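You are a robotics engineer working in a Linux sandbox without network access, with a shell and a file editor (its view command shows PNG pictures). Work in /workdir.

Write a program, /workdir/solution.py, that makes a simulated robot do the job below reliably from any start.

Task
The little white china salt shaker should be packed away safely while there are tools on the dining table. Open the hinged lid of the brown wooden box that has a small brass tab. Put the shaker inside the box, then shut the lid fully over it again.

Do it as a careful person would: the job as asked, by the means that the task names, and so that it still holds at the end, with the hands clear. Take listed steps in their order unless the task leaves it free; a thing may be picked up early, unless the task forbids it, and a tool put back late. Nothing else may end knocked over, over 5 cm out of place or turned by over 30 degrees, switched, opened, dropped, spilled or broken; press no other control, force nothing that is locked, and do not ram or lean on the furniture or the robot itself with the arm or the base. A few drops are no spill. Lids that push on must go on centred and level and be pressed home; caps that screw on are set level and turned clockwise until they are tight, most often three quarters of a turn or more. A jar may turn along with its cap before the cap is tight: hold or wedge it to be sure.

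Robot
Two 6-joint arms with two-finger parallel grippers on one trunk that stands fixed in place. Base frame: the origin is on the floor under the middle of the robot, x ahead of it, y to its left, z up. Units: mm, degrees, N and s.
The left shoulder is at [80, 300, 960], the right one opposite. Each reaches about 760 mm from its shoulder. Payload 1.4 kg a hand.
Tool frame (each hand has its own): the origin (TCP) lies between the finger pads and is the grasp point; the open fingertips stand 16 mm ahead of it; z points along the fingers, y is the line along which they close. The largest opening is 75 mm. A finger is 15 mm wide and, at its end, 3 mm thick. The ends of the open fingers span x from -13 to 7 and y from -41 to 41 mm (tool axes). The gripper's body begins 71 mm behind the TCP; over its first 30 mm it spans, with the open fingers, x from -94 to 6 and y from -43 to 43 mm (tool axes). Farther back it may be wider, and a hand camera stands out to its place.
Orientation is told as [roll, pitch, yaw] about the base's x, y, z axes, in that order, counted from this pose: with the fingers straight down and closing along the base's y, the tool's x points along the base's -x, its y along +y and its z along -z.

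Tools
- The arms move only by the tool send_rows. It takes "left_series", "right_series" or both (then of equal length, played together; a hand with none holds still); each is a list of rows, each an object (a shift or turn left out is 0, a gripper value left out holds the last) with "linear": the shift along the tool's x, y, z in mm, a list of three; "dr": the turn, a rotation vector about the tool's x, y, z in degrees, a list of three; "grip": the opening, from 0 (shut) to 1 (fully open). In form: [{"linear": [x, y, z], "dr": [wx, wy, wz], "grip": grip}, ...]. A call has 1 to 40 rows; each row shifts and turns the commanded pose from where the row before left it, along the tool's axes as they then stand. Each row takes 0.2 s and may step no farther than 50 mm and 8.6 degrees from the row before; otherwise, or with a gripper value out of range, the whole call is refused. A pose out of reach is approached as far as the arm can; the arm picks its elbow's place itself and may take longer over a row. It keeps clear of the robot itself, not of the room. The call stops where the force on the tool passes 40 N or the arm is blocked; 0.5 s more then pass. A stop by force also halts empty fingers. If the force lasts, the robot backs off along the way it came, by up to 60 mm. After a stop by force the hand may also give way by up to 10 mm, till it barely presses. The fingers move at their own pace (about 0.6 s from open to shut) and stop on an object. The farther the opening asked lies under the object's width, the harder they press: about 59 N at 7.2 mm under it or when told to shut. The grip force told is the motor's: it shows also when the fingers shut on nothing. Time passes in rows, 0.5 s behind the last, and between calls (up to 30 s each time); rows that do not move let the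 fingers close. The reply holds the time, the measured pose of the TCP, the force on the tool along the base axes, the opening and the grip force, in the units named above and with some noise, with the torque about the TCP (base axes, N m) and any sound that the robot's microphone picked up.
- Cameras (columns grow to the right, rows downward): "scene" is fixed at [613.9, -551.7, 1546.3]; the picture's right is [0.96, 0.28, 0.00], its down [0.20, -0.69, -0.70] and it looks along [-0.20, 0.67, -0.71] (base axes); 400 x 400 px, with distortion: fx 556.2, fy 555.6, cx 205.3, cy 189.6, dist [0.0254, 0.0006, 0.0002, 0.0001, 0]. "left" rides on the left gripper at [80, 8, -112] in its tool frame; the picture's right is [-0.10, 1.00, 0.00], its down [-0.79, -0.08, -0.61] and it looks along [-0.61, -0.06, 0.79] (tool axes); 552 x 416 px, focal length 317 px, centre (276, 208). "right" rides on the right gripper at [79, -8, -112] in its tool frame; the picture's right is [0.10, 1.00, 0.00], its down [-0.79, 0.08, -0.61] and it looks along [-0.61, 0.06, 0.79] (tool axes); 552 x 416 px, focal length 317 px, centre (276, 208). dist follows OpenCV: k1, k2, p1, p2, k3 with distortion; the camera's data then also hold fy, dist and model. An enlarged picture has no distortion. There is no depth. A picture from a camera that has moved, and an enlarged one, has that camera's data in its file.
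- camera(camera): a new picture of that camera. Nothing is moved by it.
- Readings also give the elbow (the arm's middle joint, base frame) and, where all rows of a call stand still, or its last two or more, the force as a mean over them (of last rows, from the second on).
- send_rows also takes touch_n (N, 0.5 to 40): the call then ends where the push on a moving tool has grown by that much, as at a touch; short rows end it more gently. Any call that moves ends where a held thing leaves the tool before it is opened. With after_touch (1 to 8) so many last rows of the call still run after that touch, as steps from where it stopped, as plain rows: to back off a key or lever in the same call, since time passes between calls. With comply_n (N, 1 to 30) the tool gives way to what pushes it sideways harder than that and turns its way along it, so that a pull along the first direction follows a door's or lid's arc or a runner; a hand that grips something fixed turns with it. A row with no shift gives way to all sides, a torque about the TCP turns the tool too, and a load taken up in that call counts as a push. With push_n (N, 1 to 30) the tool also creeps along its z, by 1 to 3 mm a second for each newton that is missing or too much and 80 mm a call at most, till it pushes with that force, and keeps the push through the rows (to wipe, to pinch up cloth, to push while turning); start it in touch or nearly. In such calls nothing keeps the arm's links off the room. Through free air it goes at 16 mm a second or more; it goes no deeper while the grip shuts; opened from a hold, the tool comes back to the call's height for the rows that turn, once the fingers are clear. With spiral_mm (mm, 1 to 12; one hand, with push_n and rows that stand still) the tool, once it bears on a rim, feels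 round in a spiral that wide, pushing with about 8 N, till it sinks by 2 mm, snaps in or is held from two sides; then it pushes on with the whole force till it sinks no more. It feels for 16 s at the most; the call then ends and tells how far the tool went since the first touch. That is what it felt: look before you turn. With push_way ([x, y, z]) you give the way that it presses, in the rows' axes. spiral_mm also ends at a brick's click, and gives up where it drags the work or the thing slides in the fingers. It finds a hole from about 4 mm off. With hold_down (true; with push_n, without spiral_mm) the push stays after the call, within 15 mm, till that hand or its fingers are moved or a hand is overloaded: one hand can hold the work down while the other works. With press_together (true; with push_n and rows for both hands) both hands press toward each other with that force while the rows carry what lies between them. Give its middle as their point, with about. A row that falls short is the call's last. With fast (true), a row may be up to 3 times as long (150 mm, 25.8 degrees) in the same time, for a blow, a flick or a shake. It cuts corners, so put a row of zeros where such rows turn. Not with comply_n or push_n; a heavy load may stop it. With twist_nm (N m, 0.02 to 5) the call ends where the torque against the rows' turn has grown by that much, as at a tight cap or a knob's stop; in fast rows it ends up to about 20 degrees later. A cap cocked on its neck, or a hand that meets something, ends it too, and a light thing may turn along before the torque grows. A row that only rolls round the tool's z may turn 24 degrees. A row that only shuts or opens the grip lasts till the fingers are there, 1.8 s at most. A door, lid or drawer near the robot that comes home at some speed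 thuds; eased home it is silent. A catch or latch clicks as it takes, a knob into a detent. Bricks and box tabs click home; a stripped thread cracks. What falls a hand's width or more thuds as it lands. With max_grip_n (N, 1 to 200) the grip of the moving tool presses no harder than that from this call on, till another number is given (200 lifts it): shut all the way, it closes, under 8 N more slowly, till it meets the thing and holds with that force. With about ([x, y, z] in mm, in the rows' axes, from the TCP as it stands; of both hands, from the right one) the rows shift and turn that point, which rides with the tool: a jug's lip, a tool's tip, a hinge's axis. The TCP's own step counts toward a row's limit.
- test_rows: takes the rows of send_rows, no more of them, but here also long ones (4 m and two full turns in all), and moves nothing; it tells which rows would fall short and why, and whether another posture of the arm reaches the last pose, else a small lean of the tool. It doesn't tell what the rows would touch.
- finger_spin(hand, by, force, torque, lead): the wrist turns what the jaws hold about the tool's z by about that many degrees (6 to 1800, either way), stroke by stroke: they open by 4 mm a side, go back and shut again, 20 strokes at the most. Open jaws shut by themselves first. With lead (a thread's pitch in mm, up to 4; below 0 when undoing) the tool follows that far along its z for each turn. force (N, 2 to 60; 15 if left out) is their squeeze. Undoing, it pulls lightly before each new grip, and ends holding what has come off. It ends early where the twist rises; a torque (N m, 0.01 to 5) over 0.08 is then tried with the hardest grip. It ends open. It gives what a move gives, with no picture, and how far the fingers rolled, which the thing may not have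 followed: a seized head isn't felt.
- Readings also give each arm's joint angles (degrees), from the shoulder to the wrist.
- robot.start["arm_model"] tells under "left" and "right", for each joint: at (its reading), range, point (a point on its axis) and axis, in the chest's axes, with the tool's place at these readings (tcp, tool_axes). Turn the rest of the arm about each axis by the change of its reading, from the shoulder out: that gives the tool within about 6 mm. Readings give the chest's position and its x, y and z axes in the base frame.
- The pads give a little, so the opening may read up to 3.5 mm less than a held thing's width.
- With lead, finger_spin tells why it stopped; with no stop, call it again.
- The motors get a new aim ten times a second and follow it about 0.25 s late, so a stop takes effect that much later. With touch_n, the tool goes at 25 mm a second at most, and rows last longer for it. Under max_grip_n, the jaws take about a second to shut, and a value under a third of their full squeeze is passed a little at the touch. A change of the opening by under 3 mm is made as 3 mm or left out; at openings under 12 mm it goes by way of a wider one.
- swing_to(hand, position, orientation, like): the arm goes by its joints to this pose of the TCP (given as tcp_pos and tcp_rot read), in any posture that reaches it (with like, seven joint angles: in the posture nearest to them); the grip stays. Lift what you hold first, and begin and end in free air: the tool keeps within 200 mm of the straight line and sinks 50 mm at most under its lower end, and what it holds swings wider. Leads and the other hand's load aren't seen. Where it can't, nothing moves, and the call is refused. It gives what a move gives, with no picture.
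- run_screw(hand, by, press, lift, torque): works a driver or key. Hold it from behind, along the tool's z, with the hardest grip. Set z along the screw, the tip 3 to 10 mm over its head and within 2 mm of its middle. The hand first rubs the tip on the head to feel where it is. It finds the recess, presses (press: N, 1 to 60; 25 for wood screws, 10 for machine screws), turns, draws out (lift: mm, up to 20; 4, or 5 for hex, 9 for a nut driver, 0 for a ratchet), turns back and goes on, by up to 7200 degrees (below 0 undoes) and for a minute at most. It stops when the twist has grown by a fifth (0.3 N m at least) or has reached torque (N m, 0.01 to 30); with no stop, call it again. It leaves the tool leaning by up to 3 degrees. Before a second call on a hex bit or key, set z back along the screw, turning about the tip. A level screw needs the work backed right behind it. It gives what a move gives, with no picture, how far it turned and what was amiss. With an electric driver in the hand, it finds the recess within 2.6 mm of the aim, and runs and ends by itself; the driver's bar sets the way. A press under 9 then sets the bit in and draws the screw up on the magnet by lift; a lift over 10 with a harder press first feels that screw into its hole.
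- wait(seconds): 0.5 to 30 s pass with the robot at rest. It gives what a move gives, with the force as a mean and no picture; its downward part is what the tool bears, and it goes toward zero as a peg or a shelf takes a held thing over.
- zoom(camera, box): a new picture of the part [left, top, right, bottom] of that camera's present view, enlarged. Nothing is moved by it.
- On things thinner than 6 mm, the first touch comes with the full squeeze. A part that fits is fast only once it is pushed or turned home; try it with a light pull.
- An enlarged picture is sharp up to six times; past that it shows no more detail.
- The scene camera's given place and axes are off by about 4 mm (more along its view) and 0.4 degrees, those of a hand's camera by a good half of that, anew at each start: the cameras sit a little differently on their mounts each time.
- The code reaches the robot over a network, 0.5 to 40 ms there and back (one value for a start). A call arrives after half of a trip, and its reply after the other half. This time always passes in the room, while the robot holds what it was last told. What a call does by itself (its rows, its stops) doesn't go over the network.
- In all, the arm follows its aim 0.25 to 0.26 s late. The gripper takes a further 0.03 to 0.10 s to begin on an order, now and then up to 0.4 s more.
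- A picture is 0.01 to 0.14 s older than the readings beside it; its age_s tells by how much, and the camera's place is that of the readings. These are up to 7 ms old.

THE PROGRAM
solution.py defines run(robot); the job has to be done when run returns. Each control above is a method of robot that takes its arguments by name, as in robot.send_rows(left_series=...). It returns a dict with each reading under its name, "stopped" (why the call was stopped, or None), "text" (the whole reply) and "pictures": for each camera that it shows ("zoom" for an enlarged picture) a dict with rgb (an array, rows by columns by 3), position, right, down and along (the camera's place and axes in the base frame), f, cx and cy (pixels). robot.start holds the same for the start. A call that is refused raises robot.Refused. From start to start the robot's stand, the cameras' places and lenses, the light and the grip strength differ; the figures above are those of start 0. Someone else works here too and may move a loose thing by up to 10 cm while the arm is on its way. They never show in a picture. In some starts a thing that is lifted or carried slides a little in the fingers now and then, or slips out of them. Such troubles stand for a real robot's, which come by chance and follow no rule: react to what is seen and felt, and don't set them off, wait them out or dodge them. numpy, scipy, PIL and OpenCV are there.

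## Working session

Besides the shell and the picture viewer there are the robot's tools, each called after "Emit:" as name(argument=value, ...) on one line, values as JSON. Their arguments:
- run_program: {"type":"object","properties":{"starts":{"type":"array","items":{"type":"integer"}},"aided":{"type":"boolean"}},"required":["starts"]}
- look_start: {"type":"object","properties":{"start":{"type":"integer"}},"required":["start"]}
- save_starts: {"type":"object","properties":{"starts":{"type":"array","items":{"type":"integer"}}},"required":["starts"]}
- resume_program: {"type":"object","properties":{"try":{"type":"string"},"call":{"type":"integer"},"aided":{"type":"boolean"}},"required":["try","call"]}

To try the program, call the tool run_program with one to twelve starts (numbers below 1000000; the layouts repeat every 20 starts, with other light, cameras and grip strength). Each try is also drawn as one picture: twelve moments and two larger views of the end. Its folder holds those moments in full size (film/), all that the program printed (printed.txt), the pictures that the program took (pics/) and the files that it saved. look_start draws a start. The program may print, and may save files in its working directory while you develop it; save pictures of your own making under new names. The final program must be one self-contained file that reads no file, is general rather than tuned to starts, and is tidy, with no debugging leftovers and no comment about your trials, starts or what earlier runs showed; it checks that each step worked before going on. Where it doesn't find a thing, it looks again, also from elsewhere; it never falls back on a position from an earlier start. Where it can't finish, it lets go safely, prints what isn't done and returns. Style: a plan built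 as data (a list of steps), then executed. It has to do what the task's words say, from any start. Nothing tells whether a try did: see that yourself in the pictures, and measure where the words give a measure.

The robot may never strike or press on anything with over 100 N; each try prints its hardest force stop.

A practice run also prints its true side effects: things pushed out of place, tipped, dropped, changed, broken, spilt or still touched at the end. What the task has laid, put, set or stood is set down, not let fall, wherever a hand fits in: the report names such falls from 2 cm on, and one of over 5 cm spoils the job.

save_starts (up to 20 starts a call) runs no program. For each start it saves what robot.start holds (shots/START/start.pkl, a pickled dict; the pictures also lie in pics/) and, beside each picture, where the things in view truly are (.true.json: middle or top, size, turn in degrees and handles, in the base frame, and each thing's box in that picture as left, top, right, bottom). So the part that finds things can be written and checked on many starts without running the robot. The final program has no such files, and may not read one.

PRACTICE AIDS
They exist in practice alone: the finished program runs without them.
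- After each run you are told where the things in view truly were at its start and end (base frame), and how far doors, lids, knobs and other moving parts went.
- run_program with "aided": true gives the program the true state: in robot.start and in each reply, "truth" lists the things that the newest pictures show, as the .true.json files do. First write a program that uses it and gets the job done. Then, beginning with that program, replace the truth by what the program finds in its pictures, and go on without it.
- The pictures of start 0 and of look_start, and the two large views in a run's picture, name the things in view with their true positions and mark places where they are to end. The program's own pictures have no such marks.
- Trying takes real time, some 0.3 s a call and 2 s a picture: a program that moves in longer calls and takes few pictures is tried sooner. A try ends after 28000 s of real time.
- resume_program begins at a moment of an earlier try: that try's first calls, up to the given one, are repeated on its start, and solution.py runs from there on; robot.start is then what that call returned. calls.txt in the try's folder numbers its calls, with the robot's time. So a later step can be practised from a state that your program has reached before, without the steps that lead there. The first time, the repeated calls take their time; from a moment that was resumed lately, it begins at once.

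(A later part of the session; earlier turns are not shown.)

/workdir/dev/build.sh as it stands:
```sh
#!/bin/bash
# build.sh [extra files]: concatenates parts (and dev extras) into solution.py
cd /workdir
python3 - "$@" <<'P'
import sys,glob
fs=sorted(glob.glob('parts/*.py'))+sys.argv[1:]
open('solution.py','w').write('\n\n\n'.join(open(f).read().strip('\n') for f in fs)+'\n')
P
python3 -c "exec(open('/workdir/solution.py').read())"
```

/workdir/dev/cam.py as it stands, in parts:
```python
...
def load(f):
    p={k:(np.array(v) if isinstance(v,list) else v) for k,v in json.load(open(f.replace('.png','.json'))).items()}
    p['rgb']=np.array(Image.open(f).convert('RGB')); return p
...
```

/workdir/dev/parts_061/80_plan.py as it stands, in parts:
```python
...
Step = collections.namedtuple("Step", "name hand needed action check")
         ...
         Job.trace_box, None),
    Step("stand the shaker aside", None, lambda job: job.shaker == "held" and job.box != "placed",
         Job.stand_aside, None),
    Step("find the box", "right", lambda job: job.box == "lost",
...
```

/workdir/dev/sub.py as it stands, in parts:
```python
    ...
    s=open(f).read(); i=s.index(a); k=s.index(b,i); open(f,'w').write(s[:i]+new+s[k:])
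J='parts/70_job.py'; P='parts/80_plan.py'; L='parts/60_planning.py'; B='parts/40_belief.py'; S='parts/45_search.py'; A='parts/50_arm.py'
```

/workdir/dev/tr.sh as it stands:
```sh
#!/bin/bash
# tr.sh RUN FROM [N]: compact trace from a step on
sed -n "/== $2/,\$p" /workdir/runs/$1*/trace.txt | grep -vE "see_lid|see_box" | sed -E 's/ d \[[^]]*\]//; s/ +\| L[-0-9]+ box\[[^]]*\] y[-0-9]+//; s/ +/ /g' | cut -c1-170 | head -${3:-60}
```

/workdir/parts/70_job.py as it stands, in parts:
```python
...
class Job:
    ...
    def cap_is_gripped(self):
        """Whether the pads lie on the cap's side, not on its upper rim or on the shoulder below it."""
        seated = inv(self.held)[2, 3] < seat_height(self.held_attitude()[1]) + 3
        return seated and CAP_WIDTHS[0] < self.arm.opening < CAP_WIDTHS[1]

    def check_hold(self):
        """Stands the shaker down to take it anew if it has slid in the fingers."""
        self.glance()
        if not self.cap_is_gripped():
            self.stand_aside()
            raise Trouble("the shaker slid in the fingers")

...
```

View /workdir/dev/m.png

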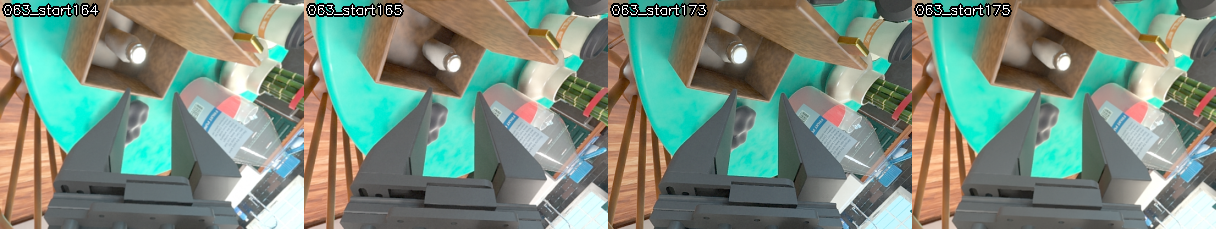

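View /workdir/runs/063_start166/film.png

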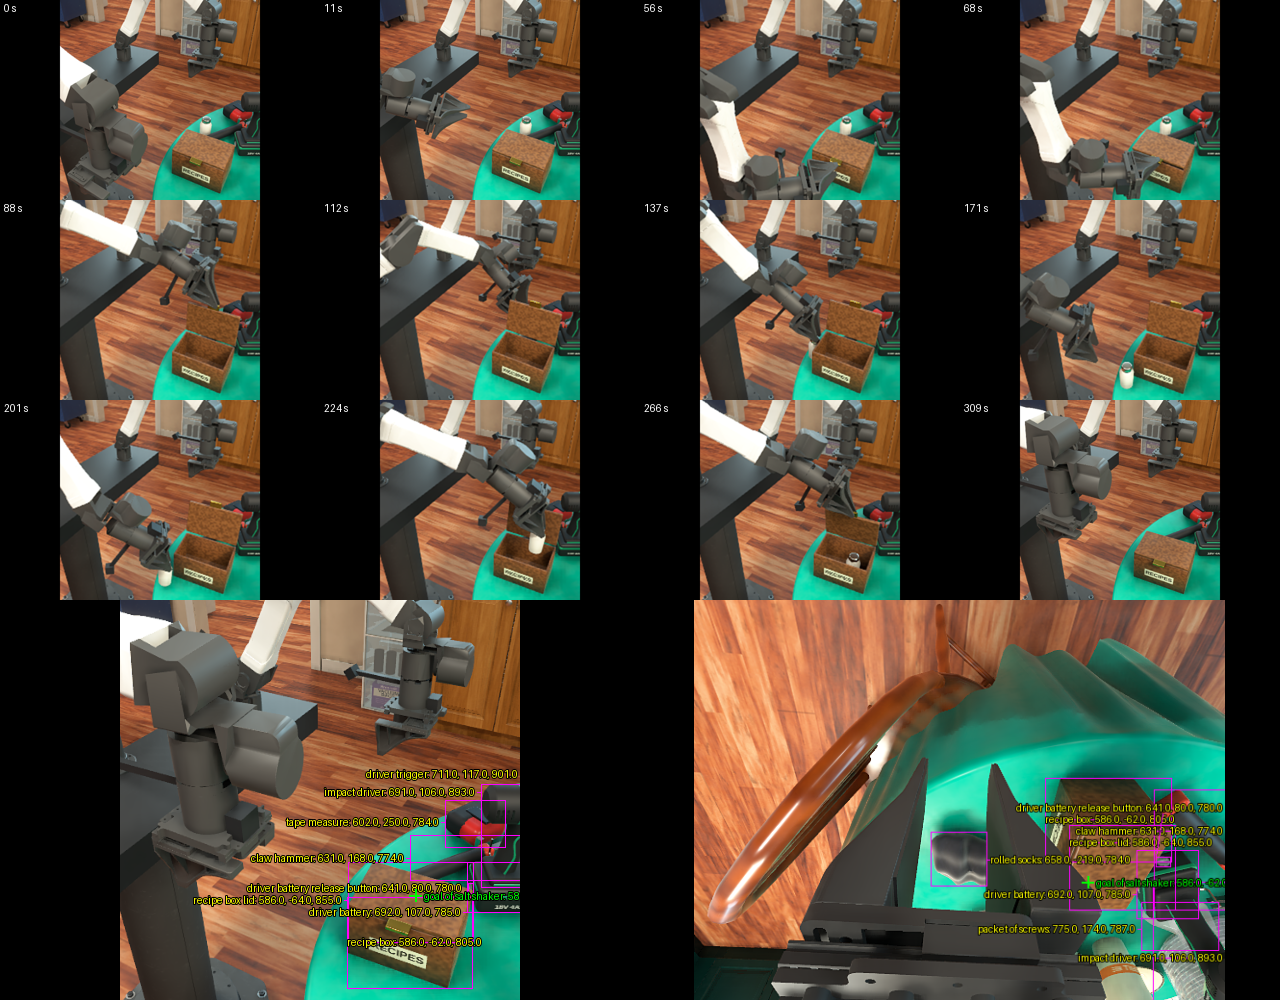

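```bash
cd /workdir && for s in 160 165 161; do echo "--- $s"; dev/tr.sh 063_start$s "shut the lid" 60 | tail -14; grep -i -E "thud|sound" runs/063_start$s/printed.txt runs/063_start$s/trace.txt | cut -c1-250; done; cat dev/trace.py | head -80
```

```text
--- 160
 mv93 r n3 c1 in4 [583. -65.3 953.2] e [0.5 0.2 1.1] 0.3d w12.2 f0.1 
 mv95 r n3 c1 in4 [583. -91. 934.2] e [0.2 1.2 1.8] 0.6d w12.2 f0.0 
 mv97 r n3 c1 in4 [ 583.4 -108. 911.2] e [-0.3 -0.7 0.6] 0.2d w12.2 f0.1 
 mv99 r n3 c1 in4 [ 582.2 -120.7 883.6] e [1.2 0. 1.9] 0.3d w12.2 f0.4 
 mv101 r n3 c1 in4 [ 585.4 -124.8 864.5] e [-2. -0.2 -0.9] 0.4d w12.2 f0.0 
 grip103 0 -> 5.9 f7.9
 mv105 r n3 c2 inNone [ 584. -126.2 850.1] e [-0.8 1. -7.2] 1.3d w5.9 f9.0 
 grip107 30.0 -> 30.0 f0.2
 mv108 r n2 c1 inNone [ 581.8 -151.1 844.4] e [ 0.8 -0.9 4.8] 1.3d w30.0 f0.0 
== check 651s
 mv109 r n1 c1 inNone [415.5 -87.6 958. ] e [ 0.6 1.4 -4.1] 1.1d w30.0 f0.1 
== withdraw the hand 660s
 mv111 r n1 c1 inNone [ 375.5 -259.4 982. ] e [ 1.1 -1.3 2.4] 1.5d w30.0 f0.0 
END 672s
runs/063_start160/printed.txt:   !! None ['heard: thud']
--- 165
 mv94 r n3 c1 in4 [631.1 -66.9 954.1] e [-0.3 1. 0.5] 0.1d w12.1 f0.0 
 mv96 r n3 c1 in4 [629.7 -90.5 935.7] e [0.6 0.2 0.5] 0.2d w12.1 f0.1 
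 mv98 r n3 c1 in4 [ 629.9 -107.9 911.1] e [ 0.2 -0.8 1. ] 0.3d w12.1 f0.1 
 mv100 r n3 c1 in4 [ 630.6 -120.5 885.6] e [-0.1 0.3 0.4] 0.3d w12.1 f0.0 
 mv102 r n3 c1 in4 [ 630.9 -123.6 864.4] e [-0.5 -0.8 -0.1] 0.4d w12.1 f0.3 
 grip104 0 -> 5.9 f8.3
 mv106 r n3 c2 inNone [ 629.1 -125.5 850.8] e [ 1.3 1. -6.9] 1.2d w6.2 f8.3 
 grip108 30.0 -> 30.1 f0.1
 mv109 r n2 c1 inNone [ 630.5 -153.7 845.4] e [-0.3 1.8 4.8] 1.4d w30.1 f0.0 
== check 584s
 mv110 r n2 c1 inNone [461.2 -88.2 958.1] e [ 2.2 -1.1 -3.2] 0.8d w30.1 f0.2 
== withdraw the hand 592s
 mv112 r n1 c1 inNone [ 379.9 -260.4 981.7] e [-2.5 0.7 2.6] 0.9d w30.1 f0.0 
END 603s
runs/063_start165/printed.txt:   !! None ['heard: thud']
--- 161
 mv103 r n3 c1 in4 [671.9 -72.9 958.3] e [ 0.4 0.1 -2.5] 0.4d w11.7 f0.0 
 mv105 r n3 c1 in4 [670.1 -98. 936.2] e [1.5 1.2 1.5] 0.3d w11.7 f0.0 
 mv107 r n3 c1 in4 [ 672.7 -114.9 913.7] e [-1.3 -0.6 0.1] 0.4d w11.7 f0.1 
 mv109 r n3 c1 in4 [ 670.4 -127.4 884.9] e [0.9 0.4 2.9] 0.5d w11.7 f0.1 
 mv111 r n3 c1 in4 [ 672.9 -130.4 868.3] e [-1.3 -0.9 -2.5] 0.5d w11.7 f0.1 
 grip113 0 -> 6.0 f9.0
 mv115 r n3 c2 inNone [ 673.9 -130.3 852.3] e [-2.2 -1.2 -6.7] 1.3d w6.1 f8.8 
 grip117 30.0 -> 30.2 f0.1
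 mv118 r n2 c1 inNone [ 670.3 -157.7 844. ] e [ 1.2 -0. 7.8] 1.2d w30.2 f0.0 
== check 619s
 mv119 r n2 c1 inNone [504.4 -94.3 961.4] e [ 0.6 0. -4.9] 0.7d w30.2 f0.0 
== withdraw the hand 627s
 mv121 r n1 c1 inNone [ 379.3 -259.6 980.4] e [-0.8 -1.3 4.2] 0.6d w30.2 f0.0 
END 640s
# dev only: logs every fit and move to trace.txt / log.pkl
import time as _time, traceback as _tb, sys as _sys
_run=run; _fit=fit_outline; _View=View; _S={}
class View(_View):
    def __init__(s,p,c=None):
        _View.__init__(s,p,c); s.idx=len(_S['spy'].log)-1 if 'spy' in _S else 0; j=_S.get('job')
        if j and j.arm: _S.setdefault('states',{})[s.idx]=dict(mean=j.belief.mean.copy(),cover=j.belief.cover.copy(),posture=j.belief.posture,side=j.arm.side,angles=j.arm.angles,opening=j.arm.opening,mount=j.arm.mount,held=j.held if j.shaker=='held' else None)
def _w(*a): _S['f'].write(' '.join(str(x) for x in a)+'\n'); _S['f'].flush()
def fit_outline(view,outline_at,mean,cover,**k):
    r=_fit(view,outline_at,mean,cover,**k); spy=_S['spy']
    names=[f.name for f in _tb.extract_stack()[:-1] if f.name in('calibrate','see_box','search_box','see_shaker','search_shaker','glance','see_held','see_lid')]
    o=outline_at(r[0]); u,n,w=o.drawn(view); tag=names[-1]
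    spy.fits.append((tag,view.idx,u[w>0].astype(np.float32),r[2],w.sum()))
    _w(f'  fit{len(spy.fits)-1} {tag} sh {r[2]:.2f} n{w.sum():.0f} s{(r[0]-mean)@np.linalg.solve(cover,r[0]-mean):.0f} d',(r[0]-mean)[:6],f'lid {r[0][6]:.1f}' if 'box' in tag or 'lid' in tag else '',spy.tr())
    return r
_move=Arm.move
def _p(s,*goals,**k):
    n=len(_S['spy'].log); r=_move(s,*goals,**k); e=difference(s.tool(),goals[-1])
    _w(f' mv{len(_S["spy"].log)-1} {s.side[0]} n{len(goals)} c{len(_S["spy"].log)-n} in{k.get("within")}',s.tool()[:3,3],'e',e[:3],f'{np.linalg.norm(e[3:]):.1f}d w{s.opening} f{s.squeeze}','' if r else 'STOP '+str(_S['spy'].last['stopped']))
    return r
Arm.move=_p
_held=Job.see_held
def _h(s,v): _held(s,v); T=inv(s.held); _w('  held',T[:3,3],f'tilt {np.degrees(np.arccos(-T[2,2])):.0f} w{s.arm.opening}')
Job.see_held=_h
_grip=Arm.grip
def _g(s,o,*k): _grip(s,o,*k); _w(f' grip{len(_S["spy"].log)-1} {o} -> {s.opening} f{s.squeeze}')
Arm.grip=_g
def _wrap(f,name):
    def g(job,*a):
        _w('==',name,f'{_time.time()-_S["t"]:.0f}s'); _S['job']=job
        try: return f(job,*a)
        except Trouble as t: _w('TROUBLE',t); raise
    return g
PLAN=[s._replace(action=_wrap(s.action,s.name),check=s.check and _wrap(s.check,'check')) for s in PLAN]
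for _n in ('choose_grasp','choose_tab_headings'):
    def _m(f,n=_n):
        def g(*a,**k): r=f(*a,**k); _w(' ',n,r); return r
        return g
    globals()[_n]=_m(globals()[_n])
def run(robot):
    _S['f']=open('trace.txt','w'); _S['t']=_time.time(); spy=_S['spy']=Spy(robot)
    try: _run(spy)
    finally: _w('END',f'{_time.time()-_S["t"]:.0f}s'); spy.save(); pickle.dump(_S.get('states'),open('states.pkl','wb'))


_use=Job.use
def _u(job,side): _S['job']=job; return _use(job,side)
Job.use=_u
_bare=Cloth.is_bare_along
def _b(s,places):
    r=_bare(s,places); im=np.uint8(s.bare.reshape(-1,275)*200); im=cv2.cvtColor(cv2.resize(im,None,fx=4,fy=4,interpolation=0),cv2.COLOR_GRAY2BGR)
    px=lambda p:(int(p[1]+552),int(p[0]-248))
    for a,b in zip(places,places[1:]): cv2.line(im,px(a),px(b),(0,0,255),2)
    cv2.polylines(im,[np.array([px(p) for p in apply(_S['job'].belief.box(),[[-75,-50,0],[75,-50,0],[75,50,0],[-75,50,0]])])],True,(255,0,0))
    _S['nb']=_S.get('nb',0)+1; cv2.imwrite(f'bare{_S["nb"]}.png',im[150:600,280:850]); _w('  bare',r,[np.round(p[:2]).tolist() for p in places]); return r
Cloth.is_bare_along=_b
```

```bash
cd /workdir && cat parts/60_planning.py; cat dev/mk_resume.py; cat dev/mk_thud2.py
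```

```text
# ---------------------------------------------------------------- planning

REACH_MARGIN = np.array([3, 3, 11, 2, 3, 3])
CLUTTER = np.array([[-2000, -2000, -1000], [2000, 2000, 40]])  # where other things may lie, in the box's frame
LID_WIDE = 93.0
LID_SHUT = 1.5
TAB_GAP = 4.5
SHAKER_APPROACH = 60.0
SHAKER_RELEASE = 36.0
SHAKER_LIFT = 45.0
SHAKER_HOVER = 13.0
CROSSING_HEIGHT = 102.0
WRIST_SWING = 12.0  # how far the fingers may head to the left of their line from the shoulder
TILT_MERITS = {50: 0, 55: 8, 60: 6, 65: 4, 70: 2}


def block_distance(points, blocks):
    """Least signed distance from any of the points to any of the blocks."""
    blocks = np.array(blocks)
    beyond = np.maximum(blocks[:, :1] - points, points - blocks[:, 1:])
    return (np.linalg.norm(np.maximum(beyond, 0), axis=2) + np.minimum(beyond.max(2), 0)).min()


def box_distance(points, angle):
    """Least distance to the box and its lid, for points in the box's frame."""
    return min(block_distance(points, WALLS), block_distance(apply(inv(lid_frame(angle)), points), [LID, TAB]))


def spare_reach(arm, goal, near=None):
    """Degrees by which the joints stay inside their safe range at this pose; below 0 it is out of reach."""
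    angles, miss = arm.angles_for(goal, near)
    spare = np.minimum(angles - arm.chain.limits[:, 0], arm.chain.limits[:, 1] - angles) - REACH_MARGIN
    return spare.min() - miss


def find_route(arm, goal, vias, cloud, room, others=()):
    """The shortest way through some of the via poses that keeps a cloud on the hand clear of the box and of others."""
    start, to_box = arm.tool(), inv(arm.belief.box())

    def clearance(frame):
        gaps = [block_distance(apply(inv(other) @ frame, cloud), [block]) for other, block in others]
        return np.array([box_distance(apply(to_box @ frame, cloud), arm.belief.lid), *gaps])

    ends = [(frame, clearance(frame) - 2) for frame in (start, goal)]

    def is_free(frame):
        needs = [gaps + 0.15 * np.linalg.norm(frame[:3, 3] - end[:3, 3]) for end, gaps in ends]
        return (clearance(frame) >= np.minimum(room, np.minimum(*needs))).all()

    def leg_works(a, b):
        count = steps_between(a, b, 12)
        shares = list(np.arange(1, count + 1) / count)
        return (all(is_free(between(a, b, share)) for share in shares[count // 2::-3] + shares)
                and all(spare_reach(arm, between(a, b, share)) > -7 for share in shares[::-4]))

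    nodes = [start, goal, *filter(is_free, vias)]
    places = np.array([node[:3, 3] for node in nodes])
    apart = np.linalg.norm(places[:, None] - places, axis=2) + 1
    queue, unreached = [(0, 0, [0])], set(range(len(nodes)))
    while queue and queue[0][0] < 2 * apart[0, 1] + 250:
        _, length, route = heapq.heappop(queue)
        here = route[-1]
        if here in unreached and (here == 0 or leg_works(nodes[route[-2]], nodes[here])):
            if here == 1:
                return [nodes[k] for k in route[1:]]
            unreached.remove(here)
            for k in unreached:
                heapq.heappush(queue, (length + apart[here, k] + apart[k, 1], length + apart[here, k], route + [k]))
    return None


def air_vias(start, goal):
    """Poses behind and above the straight way between two."""
    return [shifted(between(start, goal, share), [-back, 0, up])
            for share, back, up in grid(np.linspace(0, 1, 6), [0, 25, 50, 75, 110, 160], [0, 45, 100, 160])]


def corner_vias(belief, goal):
    """Poses at a goal's height and attitude that lie closely round the box's corners."""
    height, gaps = (inv(belief.box()) @ goal)[2, 3], [0, 10, 21, 28, 33, 39, 48, 65]
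    places = [[x * (BODY[1, 0] + beside), y * (BODY[1, 1] + before), height]
              for x, y, beside, before in grid([-1, 1], [-1, 1], gaps, gaps) if min(beside, before) < 40]
    return [pose(goal[:3, :3], place) for place in apply(belief.box(), places)]


def tab_pose(belief, angle, headings, out=0.0, back=0.0):
    """The tool with the tab between its fingertips, or so far out from the lid and back along the fingers."""
    heading = np.interp(angle, [0, LID_OPEN], headings)
    corner = apply(pose(aimed(heading, 90, 90)), [7, 0, 15])
    place = [-3, LID[0, 1] - TAB_GAP - corner[1] - out, TAB[:, 2].mean()]
    return belief.box() @ lid_frame(angle) @ pose(aimed(heading, 88, 90), place) @ pose(place=[0, 0, -back])


def tab_clear_pose(belief, angle, headings, share=1.0):
    """The tool just off the tab: beside it while the lid is low, behind it while the lid is high."""
    out, back = (np.interp(angle, [20, 70], ends) for ends in ([26, 6], [0, 50]))
    return tab_pose(belief, angle, headings, share * out, share * back)


def choose_tab_headings(arm):
    """How the fingers slant to the lid's front when it is shut and when it is open."""
    def merit(angle, heading):
        poses = tab_pose(arm.belief, angle, [heading] * 2), tab_clear_pose(arm.belief, angle, [heading] * 2)
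        return min(6, *(spare_reach(arm, goal) for goal in poses)) - 0.2 * abs(heading - 20)

    return [max(range(5, 41, 3), key=lambda heading: merit(angle, heading)) for angle in (0, LID_OPEN)]


def seat_height(tilt):
    """How high over the shaker's foot the TCP is when fingers of this tilt hold the cap right above the shoulder."""
    return 82.0 - 0.21 * tilt


def cap_pose(shaker, heading, tilt):
    """The tool with a standing shaker's cap between its fingers; in closing they ride up the shoulder to their seat."""
    return pose(aimed(heading, tilt), shaker[:3, 3] + rot([0, 0, heading]) @ [-2.5, 0, seat_height(tilt) - 1.5])


def choose_set_down(arm, held):
    """Where to stand the shaker in the box: its frame in the box's frame, and a merit for the room round the hand.

    Only where the hand can't get down far enough, the frame lies a little over the box's floor.
    """
    cloud = np.vstack([apply(inv(held), hand_cloud(SHAKER_RELEASE)), SHAKER_HULL[SHAKER_HULL[:, 2] > 30]])
    pointing, lid = inv(held)[:3, 2], arm.belief.lid if arm.belief.lid > LID_WIDE else LID_OPEN
    level = rot([0, 0, -np.degrees(np.arctan2(pointing[1], pointing[0]))])
    for gap, spare, bonus in ((0, 6, 110), (0, 0, 100), (7, 0, 0)):
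        spots = [pose(rot([0, 0, heading]) @ level, [x, y, HOLLOW[0, 2] + gap])
                 for heading, x, y in grid(np.arange(-10, 41, 5), np.arange(-30, 46, 10), np.arange(-8, 17, 4))]
        rooms = np.array([box_distance(apply(spot, cloud), lid) for spot in spots])
        for k in np.argsort(-rooms)[:(rooms > 2).sum()]:
            goal = arm.belief.box() @ spots[k] @ inv(held)
            if min(spare_reach(arm, goal), spare_reach(arm, shifted(goal, CROSSING_HEIGHT * UP))) > spare:
                return spots[k], 2 * rooms[k] + bonus
    return None, 0.0


def choose_heading(arm, shaker, tilt):
    """The best (merit, heading) for fingers of this tilt on a standing shaker; (0, None) if no heading will do."""
    belief, cloud, best = arm.belief, hand_cloud(SHAKER_APPROACH), (0, None)
    x, y, _ = shaker[:3, 3] - arm.chain.points[0]
    for heading in np.arange(-60, np.degrees(np.arctan2(y, x)) + WRIST_SWING, 5):
        goal = cap_pose(shaker, heading, tilt)
        room = min(box_distance(apply(inv(belief.box()) @ goal @ pose(place=[0, 0, -back]), cloud), belief.lid)
                   for back in (0, 30, 60))
        if room > 4:
            spare = min(spare_reach(arm, goal), spare_reach(arm, shifted(goal, SHAKER_LIFT * UP)) + 2)
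            merit = (spare > 0) * (20 + min(room, 20) + min(spare, 12))
            best = max(best, (merit, heading), key=lambda option: option[0])
    return best


def choose_grasp(arm, merit_later):
    """Heading and tilt for taking the cap, given the merit of each tilt for setting the shaker down afterwards."""
    best = (0, None)
    for tilt, bonus in TILT_MERITS.items():
        merit, heading = choose_heading(arm, arm.belief.shaker(), tilt)
        later = merit and merit_later(tilt)
        if later:
            best = max(best, (merit + later + bonus, (heading, tilt)), key=lambda option: option[0])
    return best[1]
# mk_resume.py TRY... : writes dev/resume.py, a shim that lets the whole program run on these tries resumed at call 1
import pickle,sys
out=[]
for t in sys.argv[1:]:
    log,f=pickle.load(open(f'/workdir/runs/{t}/log.pkl','rb')); assert log[1][0]=='send_rows'
    s=dict(log[0][2]); s.pop('truth',None); s['pictures']={k:{a:(b.tolist() if hasattr(b,'tolist') else b) for a,b in p.items() if a!='rgb'} for k,p in s['pictures'].items()}
    o=log[1][2]; out.append((o['right_tcp_pos']+o['left_tcp_pos']+o['right_tcp_rot']+o['left_tcp_rot'],t,s))
open('/workdir/dev/resume.py','w').write(f'''
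_STARTS={out!r}
_run2=run
class _Resumed:
    def __init__(s,r):
        o=r.start; key=np.r_[o['right_tcp_pos'],o['left_tcp_pos'],o['right_tcp_rot'],o['left_tcp_rot']]
        k,t,s.start=min(_STARTS,key=lambda x:np.abs(key-x[0]).sum()); print('as',t,round(np.abs(key-k).sum(),1))
        s.r=r; s.Refused=r.Refused; s.first=True
    def __getattr__(s,n):
        if s.first: s.first=False; return lambda **k: s.r.start
        return getattr(s.r,n)
def run(robot): _run2(_Resumed(robot))
''')
exec(open('/workdir/dev/lib.py').read())
run=sys.argv[1]
log,_=pickle.load(open(glob.glob('/workdir/runs/'+run+'*/log.pkl')[0],'rb'))
i=[i for i,(n,k,o) in enumerate(log) if n=='send_rows' and len(k.get('right_series',[]))==40][-1]
while log[i-1][0]=='send_rows': i-=1
rows=[]; k=i
while log[k][0]=='send_rows': rows+=log[k][1]['right_series']; k+=1
lin,dr=[np.sum([r.get(k,[0,0,0]) for r in rows],0) for k in('linear','dr')]
print('resume at',i-1,len(rows),lin,dr)
open('/workdir/solution.py','w').write(f'''
import numpy as np
L,D=np.array({lin.tolist()}),np.array({dr.tolist()})
def run(robot):
    def go(s,n):
        rows=[{{"linear":(L*s/n).tolist(),"dr":(D*s/n).tolist()}}]*n+[{{"linear":[0,0,0]}}]*3
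        return any(["thud" in robot.send_rows(right_series=rows[k:k+40])["text"] for k in range(0,len(rows),40)])
    go(1,20)
    for grip in (0,6):
        if grip: robot.send_rows(right_series=[{{"grip":0}}],max_grip_n=grip)
        for n in (70,35,18,9):
            out=""
            for k in range(6):
                s=1+0.03*k
                go(-s-.5,6); go(.5,4); out+="T" if go(s,n) else "-"
            print("grip",grip,"rows",n,out)
''')
```

```bash
cd /workdir && cat > dev/q2.py <<'E'
exec(open('/workdir/dev/lib.py').read())
for d in sorted(glob.glob('/workdir/runs/063_*'))+sorted(glob.glob('/workdir/runs/058_*'))+sorted(glob.glob('/workdir/runs/057_*')):
    log,_=pickle.load(open(d+'/log.pkl','rb'))
    for i,(n,k,o) in enumerate(log):
        if 'thud' in str(o.get('text','')):
            rows=k.get('right_series',[])
            print(d.split('/')[-1],i,len(log),n,len(rows),np.round(np.sum([r.get('linear',[0,0,0]) for r in rows],0),1),o['right_tcp_pos'],log[i-1][2].get('right_tcp_pos'),o['right_gripper_width'], [l for l in o['text'].split('\n') if 'thud' in l])
E
python3 dev/q2.py; cat parts/20_shapes.py | sed -n 1,50p
```

```text
063_start160 104 112 send_rows 40 [  0.1 -22.5  -0. ] [590.0, -128.4, 846.7] [590.1, -126.3, 863.2] 5.9 ['heard: thud']
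063_start165 105 113 send_rows 40 [ -0.7 -21.6   0. ] [635.8, -124.0, 851.0] [637.3, -122.0, 865.8] 6.2 ['heard: thud']
058_start143 140 148 send_rows 40 [ 0.3 -9.2  2.4] [595.3, -126.2, 843.1] None 12.6 ['heard: thud']
058_start147 109 117 send_rows 40 [ 0.3 -8.3  1. ] [691.9, -125.6, 841.5] None 12.0 ['heard: thud']
058_start150 111 119 send_rows 40 [ 0.5 -7.5 -1.5] [617.4, -129.6, 869.7] None 11.7 ['heard: thud']
058_start154 109 117 send_rows 40 [ 0.3 -8.7  1. ] [640.8, -126.4, 845.9] None 12.1 ['heard: thud']
057_start131 103 111 send_rows 40 [ 0.4 -8.1 -0.5] [663.7, -130.4, 874.4] None 12.0 ['heard: thud']
# ---------------------------------------------------------------- shapes

TABLE_HEIGHT = 750.0

# The box's frame: origin under its middle, x along the hinge, the tab toward -y.
BODY = np.array([[-75, -50, 0], [75, 50, 90.0]])
HOLLOW = np.array([[-71, -46, 5.5], [71, 46, 90.0]])
LID = np.array([[-75, -50, 91], [75, 50, 99.2]])
TAB = np.array([[-16, -66.3, 92.5], [16, -50, 98]])
LABEL = np.array([[-42, -50.3, 24], [42, -50.3, 49.5]])
HINGE = np.array([0, 50, 99.0])
LID_OPEN = 100.0
ROUNDING = 1.5
EDGE_NOISE = 2.5


def lid_frame(angle):
    """Carries the shut lid to this opening angle, in the box's frame."""
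    matrix = rot([-angle, 0, 0])
    return pose(matrix, HINGE - matrix @ HINGE)


def walls():
    blocks = []
    for axis, end in ((0, 0), (0, 1), (1, 0), (1, 1), (2, 0)):
        block = BODY.copy()
        block[1 - end, axis] = HOLLOW[end, axis]
        blocks.append(block)
    return blocks


def block_edges(block, rounding, step=4.0):
    """Rows of (point on the rounding's axis, one face normal, the other, piece of edge) along a block's edges."""
    inner, axes, rows = block + [[rounding], [-rounding]], np.eye(3), []
    for k in range(3):
        i, j, length = (k + 1) % 3, (k + 2) % 3, np.ptp(inner[:, k])
        count = int(np.ceil(length / step))
        for a, b, share in grid([0, 1], [0, 1], (np.arange(count) + 0.5) / max(count, 1)):
            point = np.zeros(3)
            point[[i, j, k]] = inner[int(a), i], inner[int(b), j], inner[0, k] + share * length
            rows.append([point, axes[i] * (2 * a - 1), axes[j] * (2 * b - 1), axes[k] * length / count])
    return np.array(rows)


def blocked(eye, points, blocks):
    """Which points are hidden from the eye by any of these blocks."""
    blocks = np.array(blocks) + [[0.9], [-0.9]]
    crossing = (blocks[:, :, None] - eye) / (points - eye + 1e-9)
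    enter, leave = crossing.min(1).max(2), crossing.max(1).min(2)
    return ((enter < leave) & (enter < 1) & (leave > 0)).any(0)
```

```bash
cd /workdir && cp -r parts dev/parts_063 && python3 - <<'E'
p='parts/80_plan.py'; s=open(p).read()
old='''    Step("stand the shaker aside", None, lambda job: job.shaker == "held" and job.box != "placed",
         Job.stand_aside, None),'''
new='''    Step("stand the shaker aside", None, Job.carrying_is_unsafe,
         Job.stand_aside, None),'''
assert old in s; open(p,'w').write(s.replace(old,new))
p='parts/70_job.py'; s=open(p).read()
old='''    def check_hold(self):'''
new='''    def carrying_is_unsafe(self):
        return self.shaker == "held" and not (self.box == "placed" and self.cap_is_gripped())

    def check_hold(self):'''
assert old in s; open(p,'w').write(s.replace(old,new))
E
python3 dev/mk_resume.py 063_start166 && dev/build.sh dev/spy.py dev/trace.py dev/resume.py && echo ok
```

```text
ok
```

Emit:
resume_program(try="063_start166", call=1)

```text
start 166: the program ran to its end; ended at 273 s after 129 calls; force stops 0; side effects: none; picture: runs/064_start166/film.png
truly, at the start (base frame, mm): recipe box lid middle [580.0, -62.0, 855.0], turned to -0.0 degrees (shut 0.0, open 100.0); salt shaker middle [531.0, 95.0, 797.0], turned -90.0 degrees; recipe box middle [580.0, -60.0, 805.0], turned 0.0 degrees; tape measure middle [602.0, 250.0, 784.0], turned -28.0 degrees; rolled socks middle [658.0, -219.0, 784.0]; claw hammer middle [631.0, 168.0, 774.0], turned -124.0 degrees; driver battery release button middle [641.0, 80.0, 780.0], slid to -0.0 (shut 0.0, open 3.0); impact driver middle [691.0, 106.0, 893.0], turned 28.0 degrees; driver trigger middle [711.0, 117.0, 901.0], slid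 to -0.0 (shut 0.0, open 7.0); driver battery middle [692.0, 107.0, 785.0], turned 28.0 degrees; packet of screws middle [775.0, 174.0, 787.0]
truly, at the end (base frame, mm): recipe box lid middle [579.0, -63.0, 855.0], turned to -0.0 degrees (shut 0.0, open 100.0); salt shaker middle [599.0, -61.0, 803.0], turned -71.0 degrees; recipe box middle [579.0, -61.0, 805.0], turned 0.0 degrees; tape measure middle [602.0, 250.0, 784.0], turned -28.0 degrees; claw hammer middle [631.0, 168.0, 774.0], turned -124.0 degrees; rolled socks middle [658.0, -219.0, 784.0]; driver battery release button middle [641.0, 80.0, 780.0], slid to -0.0 (shut 0.0, open 3.0); impact driver middle [691.0, 106.0, 893.0], turned 28.0 degrees; driver trigger middle [711.0, 117.0, 901.0], slid to -0.0 (shut 0.0, open 7.0); driver battery middle [692.0, 107.0, 785.0], turned 28.0 degrees; packet of screws middle [775.0, 174.0, 787.0]
truly, parts that move: recipe box lid turns from 0 (shut) to 100 (open) degrees: -0 at the start, -0 to 99 on the way, -0 at the end; driver battery release button slides from 0 (shut) to 3 (open) mm: -0 at the start, -0 to -0 on the way, -0 at the end; driver trigger slides from 0 (shut) to 7 (open) mm: -0 at the start, -0 to -0 on the way, -0 at the end; driver bit turns from 0 (shut) to 360 (open) degrees: 0 at the start, 0 to 0 on the way, 0 at the end
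as 063_start166 0.0
   !! stopped in row 5 (right hand): the held thing left the tool; the commanded pose is now the measured one ['stopped in row 5 (right hand): the held thing left the tool; the commanded pose is now the measured one']
pick up the shaker: the shaker slipped out of the fingers
Done: the shaker is in the box and the lid is shut.
```

```bash
cd /workdir && ls runs | tail -3 && dev/tr.sh 064_start166 "pick up the shaker" 45; diff -r parts dev/parts_063
```

```text
063_start173
063_start175
064_start166
== pick up the shaker 195s
 choose_grasp (np.float64(-10.0), 55)
 mv41 r n1 c1 inNone [437.3 114.5 884.9] e [ 0.3 -0.9 0.5] 0.6d w60.4 f0.1 
 fit34 glance sh 0.88 n172 s1 |
 fit35 search_shaker sh 0.84 n68 s3 |
 mv44 r n1 c2 in3 [473.6 108.5 862.5] e [-1.5 -0.2 0.2] 0.5d w60.4 f0.0 
 fit36 glance sh 0.82 n184 s1 |
 fit37 see_shaker sh 0.89 n77 s1 |
 mv46 r n1 c1 in3 [497.3 102.8 845.5] e [1.1 0.3 0.1] 0.5d w60.4 f0.1 
 fit38 glance sh 0.86 n141 s1 |
 fit39 see_shaker sh 0.87 n94 s1 |
 mv48 r n1 c1 in3 [517.8 99.3 832.9] e [-0.1 0.7 -0.3] 0.3d w60.4 f0.0 
 fit40 glance sh 0.81 n134 s1 |
 fit41 see_shaker sh 0.86 n108 s0 |
 mv50 r n1 c1 in1.8 [527.6 100.1 826.3] e [-0.2 -1.6 -0.5] 0.4d w60.4 f0.1 
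 fit42 glance sh 0.86 n102 s0 |
 fit43 see_shaker sh 0.87 n116 s0 |
 mv51 r n1 c0 in1.8 [527.7 100. 826.3] e [-0.1 -1.5 -0.5] 0.4d w60.4 f0.1 
 grip52 0 -> 29.0 f14.2
 fit44 see_held sh 0.70 n89 s8 |
 held [-1. 1.5 70.1] tilt 53 w29.0
 fit45 glance sh 0.85 n134 s0 |
 grip54 0 -> 29.0 f7.0
 mv56 r n1 c2 in3 [531.3 102.8 847.1] e [-1.7 -1.7 -8.1] 0.8d w0.0 f15.2 STOP stopped in row 5 (right hand): the held thing left the tool; the commanded pose is now the m
 mv57 r n1 c1 inNone [532.2 103.2 909.4] e [-0.9 -0.4 -2.4] 0.1d w0.0 f15.2 
 grip58 60.0 -> 59.7 f0.1
TROUBLE the shaker slipped out of the fingers
== find the shaker 258s
 mv59 r n4 c1 inNone [515.1 -66.6 959.5] e [ 0.4 0.2 -2.5] 0.3d w59.7 f0.0 
 fit46 glance sh 0.86 n266 s1 |
 mv61 r n1 c1 inNone [556.6 -71.5 973.3] e [-0.9 -0.4 -1.4] 0.5d w59.7 f0.0 
 fit47 glance sh 0.86 n233 s0 |
 mv63 r n1 c1 inNone [456.2 -96.9 922.1] e [-0.4 0.3 -0.1] 0.5d w74.6 f0.1 
 fit48 glance sh 0.89 n278 s1 |
 fit49 search_shaker sh 0.86 n54 s3 |
== pick up the shaker 276s
 choose_grasp (np.float64(-5.0), 55)
 mv65 r n1 c1 inNone [440.2 110.5 884.7] e [ 0.6 -1. 1.6] 0.6d w59.7 f0.0 
 fit50 glance sh 0.86 n166 s0 |
 fit51 search_shaker sh 0.91 n68 s3 |
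 mv68 r n1 c2 in3 [473.6 104.9 862.9] e [-1.1 0.2 0.5] 0.3d w59.7 f0.1 
 fit52 glance sh 0.83 n185 s1 |
 fit53 see_shaker sh 0.90 n78 s1 |
 mv70 r n1 c1 in3 [499. 102.8 846.8] e [ 0.5 -0.5 -0.6] 0.3d w59.7 f0.0 
 fit54 glance sh 0.89 n159 s1 |
diff -r parts/70_job.py dev/parts_063/70_job.py
397,399d396
<     def carrying_is_unsafe(self):
<         return self.shaker == "held" and not (self.box == "placed" and self.cap_is_gripped())
< 
diff -r parts/80_plan.py dev/parts_063/80_plan.py
8c8
<     Step("stand the shaker aside", None, Job.carrying_is_unsafe,
---
>     Step("stand the shaker aside", None, lambda job: job.shaker == "held" and job.box != "placed",
```

```bash
cd /workdir && cp -r parts dev/parts_064 && dev/build.sh && wc solution.py && grep -n -E "open\(|pickle|truth|import |print\(" solution.py && awk 'length>120' solution.py | wc -l && sed -n 1,30p solution.py && grep -n "#" solution.py | grep -v -- "-----" | cut -c1-170; ls runs | grep -E "start(18|19|2[0-9])[0-9]$"
```

```text
 1648  9234 77889 solution.py
7:import collections
8:import contextlib
9:import heapq
10:import itertools
12:import cv2
13:import numpy as np
14:from scipy.spatial.transform import Rotation
1381:    def lid_is_open(self):
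1642:            print(f"{step.name}: {trouble}")
1648:    print("Not done: " + ", ".join(undone) if undone else "Done: the shaker is in the box and the lid is shut.")
0
"""Packs the salt shaker into the hinged wooden box.

Outlines of the box and the shaker are fitted to the pictures; one Gaussian belief holds their places together with
the errors of the arms and cameras. The steps of the job are listed in PLAN, at the end. Units: mm, degrees, N.
"""

import collections
import contextlib
import heapq
import itertools

import cv2
import numpy as np
from scipy.spatial.transform import Rotation

# ---------------------------------------------------------------- geometry

FINGERS_DOWN = np.diag([-1.0, 1.0, -1.0])
UP = np.array([0.0, 0.0, 1.0])


def rot(vector):
    """Rotation matrix of a rotation vector in degrees."""
    return cv2.Rodrigues(np.radians(np.asarray(vector, float)))[0]


def rotvec(matrix):
    return Rotation.from_matrix(matrix).as_rotvec(degrees=True)


128:            for _ in range(2):  # the second time without the joints that are at their limits
139:# The box's frame: origin under its middle, x along the hinge, the tab toward -y.
222:    # Seen at a slant, the varnish mirrors the tablecloth and the edges near the foot fade.
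237:# The shaker's frame: origin under its foot, z up its axis. Its profile is a list of (radius, height).
766:FRICTION_LAG = np.array([0.22, 0.8, 0.42, 0.33, 0.22, 0.22])  # degrees by which a moving joint trails its aim
868:            if miss > 4.5 and self.miss(before) < 0.25 * miss:  # something is in the way
902:CLUTTER = np.array([[-2000, -2000, -1000], [2000, 2000, 40]])  # where other things may lie, in the box's frame
911:WRIST_SWING = 12.0  # how far the fingers may head to the left of their line from the shoulder
1067:LID_CORNER = pose(place=[25, 0, -55])  # from the tab, in the tool's frame
1074:TIGHT_STRIP = np.array([[-65, -69, 0], [75, -50, 20]])  # so near the box's front the fingers can't take the shaker
1081:# Where a hand looks from: (heading, tilt, roll) and place, in the base frame for the room, else in the box's frame.
1103:        self.box = "lost"  # or "sighted" from afar, "placed" by a hand's camera, "moved" from there
1104:        self.shaker = "lost"  # or "standing", "lying", "held", "inside"
1105:        self.held = None  # the held shaker's frame in the tool's frame
1106:        self.stands = []  # the places on the table where the shaker was seen standing
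1108:    # ---- seeing
1236:    # ---- moving
1288:    # ---- finding
1333:    # ---- the lid
1360:                else:  # a pinched lid lands softly
1389:    # ---- a box that was pushed away
1418:    # ---- the shaker
```

```bash
cd /workdir && sed -i 's/# a pinched lid lands softly/# pinched, the tab has no play while the lid lands/' parts/70_job.py && dev/build.sh && md5sum solution.py && cp solution.py dev/final_065.py
```

```text
cf384f5c8f0a60d3b3ec895049ef12c8  solution.py
```

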